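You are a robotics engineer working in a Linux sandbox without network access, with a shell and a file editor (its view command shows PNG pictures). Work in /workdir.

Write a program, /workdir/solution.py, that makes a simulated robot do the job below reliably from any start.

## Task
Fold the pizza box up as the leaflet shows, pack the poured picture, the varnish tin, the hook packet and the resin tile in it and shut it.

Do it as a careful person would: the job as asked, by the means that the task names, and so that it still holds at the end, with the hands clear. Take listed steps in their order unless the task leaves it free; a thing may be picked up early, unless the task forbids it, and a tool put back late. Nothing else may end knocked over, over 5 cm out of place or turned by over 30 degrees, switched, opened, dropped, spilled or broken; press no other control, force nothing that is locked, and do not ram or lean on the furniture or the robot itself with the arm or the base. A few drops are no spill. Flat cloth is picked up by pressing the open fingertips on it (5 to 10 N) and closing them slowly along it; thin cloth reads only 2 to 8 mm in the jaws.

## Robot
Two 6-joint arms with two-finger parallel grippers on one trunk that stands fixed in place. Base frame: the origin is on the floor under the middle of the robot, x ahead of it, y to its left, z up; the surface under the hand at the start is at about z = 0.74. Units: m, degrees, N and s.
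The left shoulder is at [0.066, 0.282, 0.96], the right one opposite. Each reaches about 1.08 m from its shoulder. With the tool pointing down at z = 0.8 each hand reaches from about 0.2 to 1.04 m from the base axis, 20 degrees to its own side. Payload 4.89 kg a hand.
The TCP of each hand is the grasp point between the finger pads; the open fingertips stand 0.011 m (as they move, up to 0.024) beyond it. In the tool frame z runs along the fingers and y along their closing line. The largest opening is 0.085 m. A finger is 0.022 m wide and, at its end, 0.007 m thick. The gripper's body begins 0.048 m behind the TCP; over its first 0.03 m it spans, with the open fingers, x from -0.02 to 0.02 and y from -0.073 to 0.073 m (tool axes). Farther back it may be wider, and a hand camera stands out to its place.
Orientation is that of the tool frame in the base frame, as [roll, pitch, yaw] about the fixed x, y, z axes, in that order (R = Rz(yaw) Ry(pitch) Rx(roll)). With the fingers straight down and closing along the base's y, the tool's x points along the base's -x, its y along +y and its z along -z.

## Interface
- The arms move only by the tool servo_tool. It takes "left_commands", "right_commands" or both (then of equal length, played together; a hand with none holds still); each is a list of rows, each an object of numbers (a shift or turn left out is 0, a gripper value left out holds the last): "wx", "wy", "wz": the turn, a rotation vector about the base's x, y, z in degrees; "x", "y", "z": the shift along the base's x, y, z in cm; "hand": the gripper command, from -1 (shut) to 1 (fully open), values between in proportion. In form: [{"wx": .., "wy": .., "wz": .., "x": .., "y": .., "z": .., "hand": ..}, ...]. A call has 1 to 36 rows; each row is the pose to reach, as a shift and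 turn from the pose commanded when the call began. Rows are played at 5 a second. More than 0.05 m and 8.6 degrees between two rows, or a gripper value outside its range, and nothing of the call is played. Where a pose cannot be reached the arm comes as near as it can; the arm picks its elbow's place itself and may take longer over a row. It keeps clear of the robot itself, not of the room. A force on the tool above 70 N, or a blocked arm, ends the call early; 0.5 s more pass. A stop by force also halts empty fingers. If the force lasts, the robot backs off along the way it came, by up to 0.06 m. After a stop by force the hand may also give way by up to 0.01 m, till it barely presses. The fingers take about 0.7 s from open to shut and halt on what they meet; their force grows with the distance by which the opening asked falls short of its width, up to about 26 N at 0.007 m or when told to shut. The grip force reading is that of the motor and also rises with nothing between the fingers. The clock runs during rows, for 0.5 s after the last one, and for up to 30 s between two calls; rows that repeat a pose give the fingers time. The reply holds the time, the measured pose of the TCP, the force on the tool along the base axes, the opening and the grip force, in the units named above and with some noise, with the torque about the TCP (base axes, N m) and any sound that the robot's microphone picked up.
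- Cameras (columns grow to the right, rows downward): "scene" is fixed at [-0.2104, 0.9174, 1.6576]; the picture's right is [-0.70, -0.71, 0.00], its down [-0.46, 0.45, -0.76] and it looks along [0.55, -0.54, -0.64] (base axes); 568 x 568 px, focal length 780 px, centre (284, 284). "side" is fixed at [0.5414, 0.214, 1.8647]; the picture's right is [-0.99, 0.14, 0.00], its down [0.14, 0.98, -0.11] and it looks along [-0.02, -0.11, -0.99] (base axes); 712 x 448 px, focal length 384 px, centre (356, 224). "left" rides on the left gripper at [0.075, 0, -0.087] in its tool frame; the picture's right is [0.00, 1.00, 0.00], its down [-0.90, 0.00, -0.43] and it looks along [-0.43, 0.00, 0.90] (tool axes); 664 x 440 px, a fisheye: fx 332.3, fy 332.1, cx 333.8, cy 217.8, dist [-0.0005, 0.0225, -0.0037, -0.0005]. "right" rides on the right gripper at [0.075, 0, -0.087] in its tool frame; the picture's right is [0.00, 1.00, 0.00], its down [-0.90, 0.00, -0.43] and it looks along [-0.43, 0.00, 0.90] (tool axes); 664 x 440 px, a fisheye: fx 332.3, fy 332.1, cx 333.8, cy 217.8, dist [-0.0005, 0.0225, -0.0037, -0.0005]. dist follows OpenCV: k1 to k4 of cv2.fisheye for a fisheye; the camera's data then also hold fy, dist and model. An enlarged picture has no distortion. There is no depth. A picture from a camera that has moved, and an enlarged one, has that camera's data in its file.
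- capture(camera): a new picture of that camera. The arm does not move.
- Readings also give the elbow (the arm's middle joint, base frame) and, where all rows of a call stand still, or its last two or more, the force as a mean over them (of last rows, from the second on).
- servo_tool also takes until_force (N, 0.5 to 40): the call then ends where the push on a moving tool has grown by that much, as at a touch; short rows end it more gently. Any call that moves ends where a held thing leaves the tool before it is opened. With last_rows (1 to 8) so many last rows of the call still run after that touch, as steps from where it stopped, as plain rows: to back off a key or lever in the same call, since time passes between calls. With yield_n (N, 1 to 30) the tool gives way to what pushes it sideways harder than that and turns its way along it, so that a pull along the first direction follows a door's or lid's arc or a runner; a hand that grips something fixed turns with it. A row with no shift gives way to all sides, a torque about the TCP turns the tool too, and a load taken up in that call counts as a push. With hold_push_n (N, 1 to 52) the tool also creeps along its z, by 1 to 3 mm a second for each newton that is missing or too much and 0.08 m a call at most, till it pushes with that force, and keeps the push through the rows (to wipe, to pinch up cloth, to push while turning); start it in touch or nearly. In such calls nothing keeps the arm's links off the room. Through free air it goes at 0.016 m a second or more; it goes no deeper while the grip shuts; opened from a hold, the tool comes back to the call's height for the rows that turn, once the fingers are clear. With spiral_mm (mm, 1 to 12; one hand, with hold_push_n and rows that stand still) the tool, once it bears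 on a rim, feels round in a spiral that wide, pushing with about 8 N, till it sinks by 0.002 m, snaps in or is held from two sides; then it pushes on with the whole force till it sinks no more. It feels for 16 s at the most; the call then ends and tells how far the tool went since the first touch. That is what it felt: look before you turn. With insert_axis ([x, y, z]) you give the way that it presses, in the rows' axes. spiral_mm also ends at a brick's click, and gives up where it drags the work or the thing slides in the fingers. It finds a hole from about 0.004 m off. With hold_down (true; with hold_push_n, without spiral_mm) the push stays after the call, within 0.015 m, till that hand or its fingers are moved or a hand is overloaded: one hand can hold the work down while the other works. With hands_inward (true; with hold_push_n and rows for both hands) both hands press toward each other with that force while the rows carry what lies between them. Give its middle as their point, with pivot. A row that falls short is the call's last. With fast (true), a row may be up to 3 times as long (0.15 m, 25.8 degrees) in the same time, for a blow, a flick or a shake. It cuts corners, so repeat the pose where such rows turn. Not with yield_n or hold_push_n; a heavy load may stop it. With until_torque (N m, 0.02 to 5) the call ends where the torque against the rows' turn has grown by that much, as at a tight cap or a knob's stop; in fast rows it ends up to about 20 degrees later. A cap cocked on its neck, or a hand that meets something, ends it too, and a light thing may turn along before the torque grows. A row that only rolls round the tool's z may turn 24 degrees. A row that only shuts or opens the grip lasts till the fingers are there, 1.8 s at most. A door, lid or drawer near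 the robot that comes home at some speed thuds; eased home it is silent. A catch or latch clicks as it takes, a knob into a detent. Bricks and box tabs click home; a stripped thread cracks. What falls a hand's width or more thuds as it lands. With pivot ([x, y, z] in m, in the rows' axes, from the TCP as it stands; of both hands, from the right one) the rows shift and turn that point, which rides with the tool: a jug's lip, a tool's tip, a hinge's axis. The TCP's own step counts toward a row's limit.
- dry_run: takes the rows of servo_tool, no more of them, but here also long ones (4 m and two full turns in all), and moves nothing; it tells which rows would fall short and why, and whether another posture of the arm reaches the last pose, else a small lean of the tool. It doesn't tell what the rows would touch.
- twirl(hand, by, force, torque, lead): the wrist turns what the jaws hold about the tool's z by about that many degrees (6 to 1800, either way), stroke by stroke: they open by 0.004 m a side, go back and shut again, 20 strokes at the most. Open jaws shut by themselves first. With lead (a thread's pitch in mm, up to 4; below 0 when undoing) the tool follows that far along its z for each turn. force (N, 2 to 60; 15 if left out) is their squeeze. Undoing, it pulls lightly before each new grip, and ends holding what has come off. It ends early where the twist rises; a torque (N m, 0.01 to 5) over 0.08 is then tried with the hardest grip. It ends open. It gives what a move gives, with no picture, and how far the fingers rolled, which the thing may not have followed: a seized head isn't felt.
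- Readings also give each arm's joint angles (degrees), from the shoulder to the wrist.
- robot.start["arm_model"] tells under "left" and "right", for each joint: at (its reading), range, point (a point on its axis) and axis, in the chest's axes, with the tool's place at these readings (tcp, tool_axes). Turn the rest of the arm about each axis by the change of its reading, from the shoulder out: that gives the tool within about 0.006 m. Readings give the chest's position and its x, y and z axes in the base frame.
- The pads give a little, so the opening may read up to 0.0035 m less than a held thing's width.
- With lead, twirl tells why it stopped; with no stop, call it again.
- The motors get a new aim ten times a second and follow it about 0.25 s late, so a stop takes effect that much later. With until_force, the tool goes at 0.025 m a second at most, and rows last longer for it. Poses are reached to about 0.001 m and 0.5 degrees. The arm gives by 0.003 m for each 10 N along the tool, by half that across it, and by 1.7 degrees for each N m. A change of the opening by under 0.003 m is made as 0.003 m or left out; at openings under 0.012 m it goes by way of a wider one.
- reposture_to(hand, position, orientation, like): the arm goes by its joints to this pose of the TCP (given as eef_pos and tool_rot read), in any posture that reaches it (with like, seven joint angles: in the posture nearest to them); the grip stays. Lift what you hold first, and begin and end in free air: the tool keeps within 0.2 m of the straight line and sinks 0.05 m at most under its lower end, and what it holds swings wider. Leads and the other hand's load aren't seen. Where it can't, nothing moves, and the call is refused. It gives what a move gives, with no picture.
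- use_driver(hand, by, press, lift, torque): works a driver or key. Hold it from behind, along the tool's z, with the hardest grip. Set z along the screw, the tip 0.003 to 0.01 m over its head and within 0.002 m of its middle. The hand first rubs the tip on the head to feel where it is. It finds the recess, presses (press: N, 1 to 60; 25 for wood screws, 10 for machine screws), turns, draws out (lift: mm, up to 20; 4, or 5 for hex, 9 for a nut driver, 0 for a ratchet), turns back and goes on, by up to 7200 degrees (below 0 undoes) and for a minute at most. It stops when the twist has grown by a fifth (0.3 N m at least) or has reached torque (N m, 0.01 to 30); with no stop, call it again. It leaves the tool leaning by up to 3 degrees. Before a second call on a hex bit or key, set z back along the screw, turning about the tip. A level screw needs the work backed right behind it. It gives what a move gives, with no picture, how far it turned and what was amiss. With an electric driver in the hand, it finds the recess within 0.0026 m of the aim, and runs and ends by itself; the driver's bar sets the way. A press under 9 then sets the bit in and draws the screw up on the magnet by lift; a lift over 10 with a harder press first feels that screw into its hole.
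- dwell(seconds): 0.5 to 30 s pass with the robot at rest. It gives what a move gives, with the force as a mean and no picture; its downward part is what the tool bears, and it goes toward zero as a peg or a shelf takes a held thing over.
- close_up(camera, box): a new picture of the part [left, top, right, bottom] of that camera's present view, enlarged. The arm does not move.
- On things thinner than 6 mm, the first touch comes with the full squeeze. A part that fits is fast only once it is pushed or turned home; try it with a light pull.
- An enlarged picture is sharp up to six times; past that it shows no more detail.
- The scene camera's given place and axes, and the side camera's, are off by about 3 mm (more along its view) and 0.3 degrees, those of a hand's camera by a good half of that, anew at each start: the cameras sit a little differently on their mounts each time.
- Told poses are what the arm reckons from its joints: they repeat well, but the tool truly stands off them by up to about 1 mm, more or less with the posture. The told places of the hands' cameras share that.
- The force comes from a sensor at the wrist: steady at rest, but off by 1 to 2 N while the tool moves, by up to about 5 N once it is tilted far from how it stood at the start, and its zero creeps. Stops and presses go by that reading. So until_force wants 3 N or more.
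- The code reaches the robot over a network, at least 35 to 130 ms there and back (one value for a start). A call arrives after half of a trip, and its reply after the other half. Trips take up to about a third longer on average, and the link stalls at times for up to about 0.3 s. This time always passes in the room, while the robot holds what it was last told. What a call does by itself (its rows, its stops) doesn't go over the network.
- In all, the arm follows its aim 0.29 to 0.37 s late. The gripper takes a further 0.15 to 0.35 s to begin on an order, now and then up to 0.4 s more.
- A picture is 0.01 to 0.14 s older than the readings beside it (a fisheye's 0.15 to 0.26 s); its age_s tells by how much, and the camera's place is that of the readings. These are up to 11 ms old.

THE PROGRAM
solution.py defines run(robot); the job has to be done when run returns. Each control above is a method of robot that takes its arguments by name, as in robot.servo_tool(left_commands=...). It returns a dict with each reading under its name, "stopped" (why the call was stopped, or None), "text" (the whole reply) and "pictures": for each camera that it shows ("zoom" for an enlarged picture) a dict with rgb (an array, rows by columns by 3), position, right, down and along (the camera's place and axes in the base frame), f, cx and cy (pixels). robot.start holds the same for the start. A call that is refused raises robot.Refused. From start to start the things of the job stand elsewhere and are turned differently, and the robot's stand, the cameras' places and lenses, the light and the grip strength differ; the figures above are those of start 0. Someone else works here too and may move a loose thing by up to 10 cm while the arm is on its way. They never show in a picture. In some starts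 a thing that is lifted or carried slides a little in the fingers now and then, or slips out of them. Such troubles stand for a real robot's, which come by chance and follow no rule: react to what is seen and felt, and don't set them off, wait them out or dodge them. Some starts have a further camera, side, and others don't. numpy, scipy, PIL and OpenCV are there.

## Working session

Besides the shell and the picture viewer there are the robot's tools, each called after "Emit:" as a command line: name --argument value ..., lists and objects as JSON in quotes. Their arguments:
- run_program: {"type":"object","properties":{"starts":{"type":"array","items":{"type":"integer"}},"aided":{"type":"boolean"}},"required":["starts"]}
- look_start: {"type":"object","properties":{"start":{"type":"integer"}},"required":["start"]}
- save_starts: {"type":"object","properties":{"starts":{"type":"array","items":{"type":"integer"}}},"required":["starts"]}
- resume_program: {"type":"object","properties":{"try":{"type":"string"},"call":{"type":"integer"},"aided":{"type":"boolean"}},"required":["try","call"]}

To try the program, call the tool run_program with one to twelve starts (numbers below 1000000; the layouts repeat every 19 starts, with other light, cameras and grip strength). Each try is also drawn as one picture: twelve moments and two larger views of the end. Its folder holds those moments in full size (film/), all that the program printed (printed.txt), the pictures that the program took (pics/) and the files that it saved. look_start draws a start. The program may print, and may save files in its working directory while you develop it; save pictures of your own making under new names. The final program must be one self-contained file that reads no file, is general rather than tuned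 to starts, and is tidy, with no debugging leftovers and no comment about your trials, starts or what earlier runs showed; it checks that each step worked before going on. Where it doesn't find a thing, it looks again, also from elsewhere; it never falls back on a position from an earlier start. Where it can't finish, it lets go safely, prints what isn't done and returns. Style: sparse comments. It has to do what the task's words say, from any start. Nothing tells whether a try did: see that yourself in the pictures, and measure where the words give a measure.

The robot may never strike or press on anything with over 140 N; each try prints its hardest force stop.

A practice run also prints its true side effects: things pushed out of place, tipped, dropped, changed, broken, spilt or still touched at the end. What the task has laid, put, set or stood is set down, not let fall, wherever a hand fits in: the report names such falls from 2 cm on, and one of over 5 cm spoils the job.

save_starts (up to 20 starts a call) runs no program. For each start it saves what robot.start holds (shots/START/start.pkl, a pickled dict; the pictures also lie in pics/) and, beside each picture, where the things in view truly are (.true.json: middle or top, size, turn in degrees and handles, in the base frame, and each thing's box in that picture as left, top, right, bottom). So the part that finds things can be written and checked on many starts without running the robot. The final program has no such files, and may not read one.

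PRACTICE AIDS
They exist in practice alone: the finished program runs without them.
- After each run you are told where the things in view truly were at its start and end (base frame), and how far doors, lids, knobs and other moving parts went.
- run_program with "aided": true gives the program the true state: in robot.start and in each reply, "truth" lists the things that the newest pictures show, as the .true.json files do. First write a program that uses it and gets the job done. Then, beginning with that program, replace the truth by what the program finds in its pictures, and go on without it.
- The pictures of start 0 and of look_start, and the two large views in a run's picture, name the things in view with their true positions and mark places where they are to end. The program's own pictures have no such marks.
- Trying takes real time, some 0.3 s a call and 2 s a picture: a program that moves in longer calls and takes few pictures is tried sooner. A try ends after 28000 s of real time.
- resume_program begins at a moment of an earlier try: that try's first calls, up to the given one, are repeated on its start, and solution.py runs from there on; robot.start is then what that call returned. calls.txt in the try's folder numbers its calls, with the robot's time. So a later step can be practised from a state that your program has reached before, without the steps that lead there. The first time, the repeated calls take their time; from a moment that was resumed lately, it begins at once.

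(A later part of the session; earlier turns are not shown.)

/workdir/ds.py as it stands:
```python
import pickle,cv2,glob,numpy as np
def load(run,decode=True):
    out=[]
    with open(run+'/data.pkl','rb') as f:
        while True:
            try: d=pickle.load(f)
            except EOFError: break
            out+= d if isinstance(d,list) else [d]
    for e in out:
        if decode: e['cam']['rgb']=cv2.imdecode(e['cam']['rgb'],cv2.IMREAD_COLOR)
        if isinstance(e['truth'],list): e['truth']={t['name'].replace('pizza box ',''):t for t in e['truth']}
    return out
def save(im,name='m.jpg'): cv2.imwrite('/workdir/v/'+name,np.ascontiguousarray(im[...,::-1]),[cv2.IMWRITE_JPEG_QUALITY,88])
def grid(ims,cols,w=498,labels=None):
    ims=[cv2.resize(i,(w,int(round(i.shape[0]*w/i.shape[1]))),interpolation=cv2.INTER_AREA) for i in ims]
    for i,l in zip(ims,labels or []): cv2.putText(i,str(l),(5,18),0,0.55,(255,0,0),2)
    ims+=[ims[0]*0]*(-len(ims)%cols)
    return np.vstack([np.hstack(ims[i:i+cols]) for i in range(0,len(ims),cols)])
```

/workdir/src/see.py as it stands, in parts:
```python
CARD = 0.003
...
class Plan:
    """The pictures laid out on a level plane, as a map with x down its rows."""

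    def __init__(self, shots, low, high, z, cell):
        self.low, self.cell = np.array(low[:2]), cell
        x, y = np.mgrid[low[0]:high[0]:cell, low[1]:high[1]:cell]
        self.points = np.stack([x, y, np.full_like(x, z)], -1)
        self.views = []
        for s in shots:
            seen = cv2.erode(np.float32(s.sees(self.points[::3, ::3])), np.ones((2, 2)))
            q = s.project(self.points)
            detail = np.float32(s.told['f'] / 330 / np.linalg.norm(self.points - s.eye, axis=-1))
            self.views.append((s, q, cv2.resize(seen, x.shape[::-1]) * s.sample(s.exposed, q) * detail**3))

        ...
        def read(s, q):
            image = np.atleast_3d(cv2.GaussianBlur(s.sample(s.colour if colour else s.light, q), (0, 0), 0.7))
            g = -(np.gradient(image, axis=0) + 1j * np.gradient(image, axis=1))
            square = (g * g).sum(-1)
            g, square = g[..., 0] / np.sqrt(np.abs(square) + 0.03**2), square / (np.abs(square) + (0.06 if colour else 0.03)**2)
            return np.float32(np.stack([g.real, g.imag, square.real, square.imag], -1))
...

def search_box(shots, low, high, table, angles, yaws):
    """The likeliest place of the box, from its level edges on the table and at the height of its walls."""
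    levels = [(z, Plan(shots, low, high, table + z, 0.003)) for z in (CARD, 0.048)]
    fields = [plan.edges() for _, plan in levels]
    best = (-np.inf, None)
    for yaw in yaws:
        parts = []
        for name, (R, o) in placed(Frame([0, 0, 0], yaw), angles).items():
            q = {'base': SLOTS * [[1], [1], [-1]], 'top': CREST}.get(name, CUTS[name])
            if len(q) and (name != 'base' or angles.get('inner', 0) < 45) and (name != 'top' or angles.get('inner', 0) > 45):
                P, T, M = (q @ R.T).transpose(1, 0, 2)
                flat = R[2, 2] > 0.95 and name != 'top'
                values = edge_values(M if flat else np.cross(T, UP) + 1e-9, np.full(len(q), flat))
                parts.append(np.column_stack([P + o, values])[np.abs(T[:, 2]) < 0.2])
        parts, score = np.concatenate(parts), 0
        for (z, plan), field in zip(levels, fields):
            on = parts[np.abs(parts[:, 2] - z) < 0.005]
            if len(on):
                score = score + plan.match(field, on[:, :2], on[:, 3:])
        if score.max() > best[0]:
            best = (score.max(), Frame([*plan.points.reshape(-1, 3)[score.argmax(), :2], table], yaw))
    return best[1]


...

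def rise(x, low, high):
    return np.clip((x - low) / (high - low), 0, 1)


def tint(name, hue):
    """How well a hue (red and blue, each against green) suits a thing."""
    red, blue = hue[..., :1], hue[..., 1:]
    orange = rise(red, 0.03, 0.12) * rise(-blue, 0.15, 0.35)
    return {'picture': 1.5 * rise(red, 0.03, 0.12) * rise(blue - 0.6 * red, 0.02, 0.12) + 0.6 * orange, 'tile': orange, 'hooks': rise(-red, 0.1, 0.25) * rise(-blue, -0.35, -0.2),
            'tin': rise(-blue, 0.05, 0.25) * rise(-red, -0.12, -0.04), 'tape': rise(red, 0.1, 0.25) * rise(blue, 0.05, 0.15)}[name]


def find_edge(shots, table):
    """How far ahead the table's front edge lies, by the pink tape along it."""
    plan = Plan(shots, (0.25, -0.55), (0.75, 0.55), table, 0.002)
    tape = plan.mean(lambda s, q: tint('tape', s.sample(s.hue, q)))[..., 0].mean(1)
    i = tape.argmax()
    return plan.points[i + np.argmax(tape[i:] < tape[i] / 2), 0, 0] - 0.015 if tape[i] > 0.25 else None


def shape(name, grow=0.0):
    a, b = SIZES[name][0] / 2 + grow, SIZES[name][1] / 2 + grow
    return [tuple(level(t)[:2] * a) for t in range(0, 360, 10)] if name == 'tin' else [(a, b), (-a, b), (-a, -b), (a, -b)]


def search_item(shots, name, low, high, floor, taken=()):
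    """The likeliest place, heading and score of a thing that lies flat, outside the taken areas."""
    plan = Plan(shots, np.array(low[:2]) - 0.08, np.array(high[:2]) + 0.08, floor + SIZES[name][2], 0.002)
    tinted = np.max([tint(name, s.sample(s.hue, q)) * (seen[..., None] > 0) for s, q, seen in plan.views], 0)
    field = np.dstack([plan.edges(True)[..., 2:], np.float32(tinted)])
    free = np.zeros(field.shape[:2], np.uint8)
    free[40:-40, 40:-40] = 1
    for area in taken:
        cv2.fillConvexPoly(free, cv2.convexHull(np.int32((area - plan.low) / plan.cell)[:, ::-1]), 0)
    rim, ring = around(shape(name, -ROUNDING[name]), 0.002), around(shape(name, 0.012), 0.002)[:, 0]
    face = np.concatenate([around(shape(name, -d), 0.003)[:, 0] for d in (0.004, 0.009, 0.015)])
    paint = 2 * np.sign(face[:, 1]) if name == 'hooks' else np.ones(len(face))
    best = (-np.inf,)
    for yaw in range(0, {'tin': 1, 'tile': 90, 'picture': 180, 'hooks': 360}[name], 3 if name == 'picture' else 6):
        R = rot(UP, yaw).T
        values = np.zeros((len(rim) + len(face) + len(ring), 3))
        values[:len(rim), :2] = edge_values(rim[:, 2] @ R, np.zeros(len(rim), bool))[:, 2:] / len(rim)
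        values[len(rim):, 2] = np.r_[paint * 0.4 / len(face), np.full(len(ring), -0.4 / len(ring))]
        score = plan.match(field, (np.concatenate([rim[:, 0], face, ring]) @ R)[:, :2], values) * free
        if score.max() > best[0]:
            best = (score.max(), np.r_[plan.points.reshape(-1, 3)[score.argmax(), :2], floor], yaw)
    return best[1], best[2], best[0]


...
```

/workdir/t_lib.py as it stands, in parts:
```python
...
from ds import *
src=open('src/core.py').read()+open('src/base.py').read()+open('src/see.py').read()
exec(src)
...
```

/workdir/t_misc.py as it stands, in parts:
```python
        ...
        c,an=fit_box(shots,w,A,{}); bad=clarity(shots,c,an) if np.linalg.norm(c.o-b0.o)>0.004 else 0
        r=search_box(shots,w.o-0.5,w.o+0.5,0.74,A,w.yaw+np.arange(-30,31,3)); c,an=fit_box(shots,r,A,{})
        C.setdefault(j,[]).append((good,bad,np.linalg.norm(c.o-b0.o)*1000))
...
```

```bash
cd /workdir && python3 - <<'E'
s=open('src/see.py').read()
s=s.replace("- 0.015 if tape","- 0.013 if tape")
s=s.replace('''def search_box(shots, low, high, table, angles, yaws):
    """The likeliest place of the box, from its level edges on the table and at the height of its walls."""
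    levels = [(z, Plan(shots, low, high, table + z, 0.003)) for z in (CARD, 0.048)]
''','''def search_box(shots, low, high, table, angles, yaws):
    """The likeliest place of the box, from its level edges on the table and at the height of its walls."""
    levels = [(z, Plan(shots, low, high, 0.39, table + z, 0.003)) for z in (CARD, 0.048)]
''')
s=s.replace("""        if score.max() > best[0]:
            best = (score.max(), Frame(""","""        score = score * plan.inside
        if score.max() > best[0]:
            best = (score.max(), Frame(""")
s=s.replace('''    def __init__(self, shots, low, high, z, cell):
        self.low, self.cell = np.array(low[:2]), cell
        x, y = np.mgrid[low[0]:high[0]:cell, low[1]:high[1]:cell]
        self.points = np.stack([x, y, np.full_like(x, z)], -1)
''','''    def __init__(self, shots, low, high, border, z, cell):
        x, y = np.mgrid[low[0] - border:high[0] + border:cell, low[1] - border:high[1] + border:cell]
        self.points, self.cell = np.stack([x, y, np.full_like(x, z)], -1), cell
        self.inside = np.uint8((x > low[0]) & (x < high[0]) & (y > low[1]) & (y < high[1]))
''')
s=s.replace("(0.75, 0.55), table, 0.002)","(0.75, 0.55), 0, table, 0.002)")
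s=s.replace("Plan(shots, np.array(low[:2]) - 0.08, np.array(high[:2]) + 0.08, floor","Plan(shots, low, high, 0.08, floor")
s=s.replace("""    free = np.zeros(field.shape[:2], np.uint8)
    free[40:-40, 40:-40] = 1
    for area in taken:
        cv2.fillConvexPoly(free, cv2.convexHull(np.int32((area - plan.low) / plan.cell)[:, ::-1]), 0)
""","""    for area in taken:
        cv2.fillConvexPoly(plan.inside, cv2.convexHull(np.int32((area - plan.points[0, 0, :2]) / plan.cell)[:, ::-1]), 0)
""").replace("values) * free","values) * plan.inside")
s=s.replace("def rise(x, low","def ramp(x, low").replace("rise(red","ramp(red").replace("rise(-","ramp(-").replace("rise(blue","ramp(blue")
open('src/see.py','w').write(s)
E
cat > src/core.py <<'E'
"""Folds a pizza box, packs four things in it and shuts it."""
import re

import cv2
import numpy as np
from scipy.spatial.transform import Rotation as Rot

HANDS = ('left', 'right')
UP = np.array([0.0, 0.0, 1.0])
OPEN = 0.085
PAD = 0.0062
SIZES = {'picture': (0.14, 0.05, 0.017), 'tin': (0.046, 0.046, 0.018), 'hooks': (0.06, 0.04, 0.018), 'tile': (0.042, 0.042, 0.016)}


class Failed(Exception):
    """A step cannot be done."""


class Snag(Exception):
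    """A move was stopped or fell short."""


# Geometry

def unit(v):
    v = np.asarray(v, float)
    return v / np.linalg.norm(v)


def cosd(a):
    return np.cos(np.radians(a))


def sind(a):
    return np.sin(np.radians(a))


def heading(d):
    return np.degrees(np.arctan2(d[1], d[0]))


def level(a):
    return np.array([cosd(a), sind(a), 0.0])


def wrap(a, period=360):
    return (a + period / 2) % period - period / 2


def rot(axis, deg):
    return Rot.from_rotvec(unit(axis) * np.radians(deg)).as_matrix()


def angle_between(Ra, Rb):
    return np.degrees(Rot.from_matrix(Rb @ Ra.T).magnitude())


def rectangle(p, yaw, length, width):
    a, b = level(yaw) * length / 2, level(yaw + 90) * width / 2
    return np.array([p + a + b, p + a - b, p - a - b, p - a + b])


def footprint(name, p, yaw, margin=0.0):
    return rectangle(p, yaw, SIZES[name][0] + 2 * margin, SIZES[name][1] + 2 * margin)


def overlap(a, b):
    return cv2.intersectConvexConvex(*(cv2.convexHull(np.float32(q[:, :2] * 1000)) for q in (a, b)))[0] > 0


class Frame:
    """The middle of the box's base, with v towards the lid and u away from the robot."""

    def __init__(self, o, yaw):
        self.o, self.yaw = np.array(o, float), yaw
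        self.v = level(yaw)
        self.u = level(yaw + 90) * np.copysign(1, level(yaw + 90)[0])

    def at(self, u, v, z=0.0):
        return self.o + self.u * u + self.v * v + UP * z

    def local(self, p):
        return (np.asarray(p) - self.o) @ np.column_stack([self.u, self.v, UP])

    def toward(self, other, t):
        return Frame(self.o + (other.o - self.o) * t, self.yaw + wrap(other.yaw - self.yaw) * t)


# Moving the hands. A pose is a position, the tool's axes and an opening.

def tool(z, x):
    """Tool axes with the fingers along z and the camera on the side of x."""
    z = unit(z)
    x = unit(np.asarray(x, float) - z * np.dot(x, z))
    return np.column_stack([x, np.cross(z, x), z])


def tip_length(g):
    return float(np.sqrt(0.05715**2 - (g / 2 - 0.0053)**2) - 0.0326)


def tips(point, cam, g, z=-UP):
    """Pose with the fingertips on both sides of point."""
    R = tool(z, cam)
    return point - R[:, 2] * tip_length(g), R, g


def pad(point, out, lean, cam, g):
    """Pose that puts the inner edge of the outer fingertip at point, leaning outward."""
    R = tool(-out * sind(lean) - UP * cosd(lean), cam)
    side = np.sign(R[:, 1] @ (out * cosd(lean) - UP * sind(lean)))
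    return point - R @ [0, side * g / 2, tip_length(g)], R, g


def side_of(h):
    return 1 if h == 'left' else -1


def inward(h, p):
    """Heading of the camera at which the wrist is in the middle of its range."""
    d = p[:2] - [0.06, 0.42 * side_of(h)]
    return heading(d) + side_of(h) * np.degrees(np.arcsin(0.133 / max(np.linalg.norm(d), 0.15))) + 180


class Arms:
    """Keeps the commanded poses, so that moves can be given in the base frame."""

    def __init__(self, robot):
        self.robot, self.last, self.clicks = robot, robot.start, 0
        self.p, self.R, self.g = {}, {}, {h: min(self.width(h), OPEN) for h in HANDS}
        self.sync(*HANDS)

    def call(self, control, **arguments):
        self.last = getattr(self.robot, control)(**arguments)
        self.clicks += sum(line.count('click') for line in self.last['text'].split('\n') if line.startswith('heard'))
        return self.last

    def pos(self, h):
        return np.array(self.last[h + '_eef_pos'])

    def ori(self, h):
        return Rot.from_euler('xyz', self.last[h + '_tool_rot'], degrees=True).as_matrix()

    def force(self, h):
        return np.array(self.last[h + '_force'])

    def width(self, h):
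        return self.last[h + '_grip_width']

    def sync(self, *hands):
        for h in hands:
            self.p[h], self.R[h] = self.pos(h), self.ori(h)

    def row(self, h, p, R, g):
        values = np.r_[(p - self.p[h]) * 100, Rot.from_matrix(R @ self.R[h].T).as_rotvec(degrees=True)]
        row = dict(zip(('x', 'y', 'z', 'wx', 'wy', 'wz'), values.tolist()))
        return row if g is None else dict(row, hand=float(np.clip(2 * g / OPEN - 1, -1, 1)))

    def play(self, paths, carrying=False, slack=0.004, **options):
        """Play lists of poses, one for each hand and of one length. True if an expected touch ended them."""
        n, i = len(next(iter(paths.values()))), 0
        while i < n:
            j = min(i + 36, n)
            while j > i + 1 and any(angle_between(self.R[h], q[1]) > 170 for h in paths for q in paths[h][i:j]):
                j -= 1
            reply = self.call('servo_tool', **{h + '_commands': [self.row(h, *q) for q in paths[h][i:j]] for h in paths}, **options)
            for h, path in paths.items():
                self.p[h], self.R[h] = path[j - 1][:2]
                self.g[h] = next((q[2] for q in reversed(path[i:j]) if q[2] is not None), self.g[h])
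            stop = reply['stopped']
            short = [h for h in paths if h + ' hand out of reach' in reply['text']]
            self.sync(*(paths if stop else short))
            if stop and 'as much as was asked' in stop:
                return True
            if stop and (carrying or 'left the tool' not in stop):
                raise Snag(stop)
            if stop:
                # Card that slides off a finger is reported as a loss: go on from there.
                j = i + int(np.clip(int(re.search(r'row (\d+)|$', stop).group(1) or 36), 1, j - i))
                self.move(**{h: path[min(j, n - 1)] for h, path in paths.items()}, slack=slack, **options)
            elif any(np.linalg.norm(self.p[h] - paths[h][j - 1][0]) > slack for h in short):
                raise Snag('out of reach')
            i = j
        return False

    def move(self, step=0.04, turn=8.0, rest=0, **options):
        """left=, right=: a pose or a list of poses to pass through; what is None or left out stays."""
        ways = {h: options.pop(h) for h in HANDS if h in options}
        ways = {h: w if isinstance(w, list) else [w] for h, w in ways.items()}
        paths, at = {h: [] for h in ways}, {h: (self.p[h], self.R[h], self.g[h]) for h in ways}
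        for k in range(max(len(w) for w in ways.values())):
            given = {h: (*w[min(k, len(w) - 1)], None, None)[:3] for h, w in ways.items()}
            to = {h: [old if new is None else new for old, new in zip(at[h], given[h])] for h in ways}
            n = max(max(np.linalg.norm(to[h][0] - at[h][0]) / step, angle_between(at[h][1], to[h][1]) / turn) for h in ways)
            n = max(1, int(np.ceil(n - 1e-6)))
            for h in ways:
                (p0, R0, g0), (p1, R1, g1) = at[h], to[h]
                w = Rot.from_matrix(R1 @ R0.T).as_rotvec()
                paths[h] += [(p0 + (p1 - p0) * t, Rot.from_rotvec(w * t).as_matrix() @ R0, None if given[h][2] is None else g0 + (g1 - g0) * t)
                             for t in np.arange(1, n + 1) / n]
            at = to
        return self.play({h: path + path[-1:] * rest for h, path in paths.items()}, **options)

    def grip(self, h, g):
        self.play({h: [(self.p[h], self.R[h], g)]})

    def wait(self, seconds):
        self.call('dwell', seconds=seconds)
E
sed -i 's/open(.src\/base.py.).read()+//' t_lib.py; mv src/base.py old/; python3 - <<'E'
s=open('/workdir/src/see.py').read()
s=s.replace("np.int32((area - plan.points[0, 0, :2])","np.int32((area - plan.points[0, 0])[:, :2]")
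open('/workdir/src/see.py','w').write(s)
E
sed -i 's/w.o-0.5,w.o+0.5/w.o-0.13,w.o+0.13/' t_misc.py; python3 t_misc.py | tail -1
```

```text
0 0.90 0.09 1 | 1 0.80 0.12 1 | 2 0.86 0.16 1 | 3 0.77 0.14 2 | 4 0.85 0.27 2 | 5 0.80 0.24 2 | 6 0.72 0.14 2 | 7 0.63 0.26 2 | 8 0.88 0.12 1 | 9 0.85 0.27 1 | 10 0.82 0.23 1 | 11 0.80 0.23 2 | 12 0.77 0.09 1 | 13 0.85 0.13 2 | 14 0.86 0.21 2 | 15 0.78 0.15 2 | 16 0.78 0.29 2 | 17 0.77 0.14 192 | 18 0.81 0.17 2 | 19 0.68 0.43 240 | 20 0.65 0.33 2 | 21 0.68 0.33 1 | 22 0.68 0.27 32 | 23 0.66 0.25 1 | 24 0.71 0.31 1 | 25 0.75 0.30 1 | 26 0.71 0.15 1
```

```bash
cd /workdir && ls && cat src/core.py && cat mk.sh && cat L
```

```text
L
__pycache__
ds.py
geo.py
layouts.pkl
mk.sh
mont.py
mounts.pkl
old
pics
runs
shots
solution.py
src
start0
t_cal.py
t_close.py
t_col.py
t_find.py
t_geo.py
t_items.py
t_lib.py
t_misc.py
t_ov.py
t_reach.py
t_rect.py
t_show.py
t_track.py
tab.py
top.py
top2.py
util.py
v
"""Folds a pizza box, packs four things in it and shuts it."""
import re

import cv2
import numpy as np
from scipy.spatial.transform import Rotation as Rot

HANDS = ('left', 'right')
UP = np.array([0.0, 0.0, 1.0])
OPEN = 0.085
PAD = 0.0062
SIZES = {'picture': (0.14, 0.05, 0.017), 'tin': (0.046, 0.046, 0.018), 'hooks': (0.06, 0.04, 0.018), 'tile': (0.042, 0.042, 0.016)}


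class Failed(Exception):
    """A step cannot be done."""


class Snag(Exception):
    """A move was stopped or fell short."""


# Geometry

def unit(v):
    v = np.asarray(v, float)
    return v / np.linalg.norm(v)


def cosd(a):
    return np.cos(np.radians(a))


def sind(a):
    return np.sin(np.radians(a))


def heading(d):
    return np.degrees(np.arctan2(d[1], d[0]))


def level(a):
    return np.array([cosd(a), sind(a), 0.0])


def wrap(a, period=360):
    return (a + period / 2) % period - period / 2


def rot(axis, deg):
    return Rot.from_rotvec(unit(axis) * np.radians(deg)).as_matrix()


def angle_between(Ra, Rb):
    return np.degrees(Rot.from_matrix(Rb @ Ra.T).magnitude())


def rectangle(p, yaw, length, width):
    a, b = level(yaw) * length / 2, level(yaw + 90) * width / 2
    return np.array([p + a + b, p + a - b, p - a - b, p - a + b])


def footprint(name, p, yaw, margin=0.0):
    return rectangle(p, yaw, SIZES[name][0] + 2 * margin, SIZES[name][1] + 2 * margin)


def overlap(a, b):
    return cv2.intersectConvexConvex(*(cv2.convexHull(np.float32(q[:, :2] * 1000)) for q in (a, b)))[0] > 0


class Frame:
    """The middle of the box's base, with v towards the lid and u away from the robot."""

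    def __init__(self, o, yaw):
        self.o, self.yaw = np.array(o, float), yaw
        self.v = level(yaw)
        self.u = level(yaw + 90) * np.copysign(1, level(yaw + 90)[0])

    def at(self, u, v, z=0.0):
        return self.o + self.u * u + self.v * v + UP * z

    def local(self, p):
        return (np.asarray(p) - self.o) @ np.column_stack([self.u, self.v, UP])

    def toward(self, other, t):
        return Frame(self.o + (other.o - self.o) * t, self.yaw + wrap(other.yaw - self.yaw) * t)


# Moving the hands. A pose is a position, the tool's axes and an opening.

def tool(z, x):
    """Tool axes with the fingers along z and the camera on the side of x."""
    z = unit(z)
    x = unit(np.asarray(x, float) - z * np.dot(x, z))
    return np.column_stack([x, np.cross(z, x), z])


def tip_length(g):
    return float(np.sqrt(0.05715**2 - (g / 2 - 0.0053)**2) - 0.0326)


def tips(point, cam, g, z=-UP):
    """Pose with the fingertips on both sides of point."""
    R = tool(z, cam)
    return point - R[:, 2] * tip_length(g), R, g


def pad(point, out, lean, cam, g):
    """Pose that puts the inner edge of the outer fingertip at point, leaning outward."""
    R = tool(-out * sind(lean) - UP * cosd(lean), cam)
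    side = np.sign(R[:, 1] @ (out * cosd(lean) - UP * sind(lean)))
    return point - R @ [0, side * g / 2, tip_length(g)], R, g


def side_of(h):
    return 1 if h == 'left' else -1


def inward(h, p):
    """Heading of the camera at which the wrist is in the middle of its range."""
    d = p[:2] - [0.06, 0.42 * side_of(h)]
    return heading(d) + side_of(h) * np.degrees(np.arcsin(0.133 / max(np.linalg.norm(d), 0.15))) + 180


class Arms:
    """Keeps the commanded poses, so that moves can be given in the base frame."""

    def __init__(self, robot):
        self.robot, self.last, self.clicks = robot, robot.start, 0
        self.p, self.R, self.g = {}, {}, {h: min(self.width(h), OPEN) for h in HANDS}
        self.sync(*HANDS)

    def call(self, control, **arguments):
        self.last = getattr(self.robot, control)(**arguments)
        self.clicks += sum(line.count('click') for line in self.last['text'].split('\n') if line.startswith('heard'))
        return self.last

    def pos(self, h):
        return np.array(self.last[h + '_eef_pos'])

    def ori(self, h):
        return Rot.from_euler('xyz', self.last[h + '_tool_rot'], degrees=True).as_matrix()

    def force(self, h):
        return np.array(self.last[h + '_force'])

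    def width(self, h):
        return self.last[h + '_grip_width']

    def sync(self, *hands):
        for h in hands:
            self.p[h], self.R[h] = self.pos(h), self.ori(h)

    def row(self, h, p, R, g):
        values = np.r_[(p - self.p[h]) * 100, Rot.from_matrix(R @ self.R[h].T).as_rotvec(degrees=True)]
        row = dict(zip(('x', 'y', 'z', 'wx', 'wy', 'wz'), values.tolist()))
        return row if g is None else dict(row, hand=float(np.clip(2 * g / OPEN - 1, -1, 1)))

    def play(self, paths, carrying=False, slack=0.004, **options):
        """Play lists of poses, one for each hand and of one length. True if an expected touch ended them."""
        n, i = len(next(iter(paths.values()))), 0
        while i < n:
            j = min(i + 36, n)
            while j > i + 1 and any(angle_between(self.R[h], q[1]) > 170 for h in paths for q in paths[h][i:j]):
                j -= 1
            reply = self.call('servo_tool', **{h + '_commands': [self.row(h, *q) for q in paths[h][i:j]] for h in paths}, **options)
            for h, path in paths.items():
                self.p[h], self.R[h] = path[j - 1][:2]
                self.g[h] = next((q[2] for q in reversed(path[i:j]) if q[2] is not None), self.g[h])
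            stop = reply['stopped']
            short = [h for h in paths if h + ' hand out of reach' in reply['text']]
            self.sync(*(paths if stop else short))
            if stop and 'as much as was asked' in stop:
                return True
            if stop and (carrying or 'left the tool' not in stop):
                raise Snag(stop)
            if stop:
                # Card that slides off a finger is reported as a loss: go on from there.
                j = i + int(np.clip(int(re.search(r'row (\d+)|$', stop).group(1) or 36), 1, j - i))
                self.move(**{h: path[min(j, n - 1)] for h, path in paths.items()}, slack=slack, **options)
            elif any(np.linalg.norm(self.p[h] - paths[h][j - 1][0]) > slack for h in short):
                raise Snag('out of reach')
            i = j
        return False

    def move(self, step=0.04, turn=8.0, rest=0, **options):
        """left=, right=: a pose or a list of poses to pass through; what is None or left out stays."""
        ways = {h: options.pop(h) for h in HANDS if h in options}
        ways = {h: w if isinstance(w, list) else [w] for h, w in ways.items()}
        paths, at = {h: [] for h in ways}, {h: (self.p[h], self.R[h], self.g[h]) for h in ways}
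        for k in range(max(len(w) for w in ways.values())):
            given = {h: (*w[min(k, len(w) - 1)], None, None)[:3] for h, w in ways.items()}
            to = {h: [old if new is None else new for old, new in zip(at[h], given[h])] for h in ways}
            n = max(max(np.linalg.norm(to[h][0] - at[h][0]) / step, angle_between(at[h][1], to[h][1]) / turn) for h in ways)
            n = max(1, int(np.ceil(n - 1e-6)))
            for h in ways:
                (p0, R0, g0), (p1, R1, g1) = at[h], to[h]
                w = Rot.from_matrix(R1 @ R0.T).as_rotvec()
                paths[h] += [(p0 + (p1 - p0) * t, Rot.from_rotvec(w * t).as_matrix() @ R0, None if given[h][2] is None else g0 + (g1 - g0) * t)
                             for t in np.arange(1, n + 1) / n]
            at = to
        return self.play({h: path + path[-1:] * rest for h, path in paths.items()}, **options)

    def grip(self, h, g):
        self.play({h: [(self.p[h], self.R[h], g)]})

    def wait(self, seconds):
        self.call('dwell', seconds=seconds)
#!/bin/bash
cd /workdir; cat src/core.py src/job.py src/aid.py "$@" > solution.py; python3 -m py_compile solution.py
#!/bin/bash
# L [start] [from-stage] [to-stage] [run]: log of the newest run
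r=${4:-$(ls /workdir/runs | tail -1 | cut -c1-3)}
for d in /workdir/runs/${r}_start${1:-*}; do echo "#### $d"; sed -n "/== ${2:-make}/,/== ${3:-XXX}/p" $d/log.txt | cut -c1-${W:-200}; done
```

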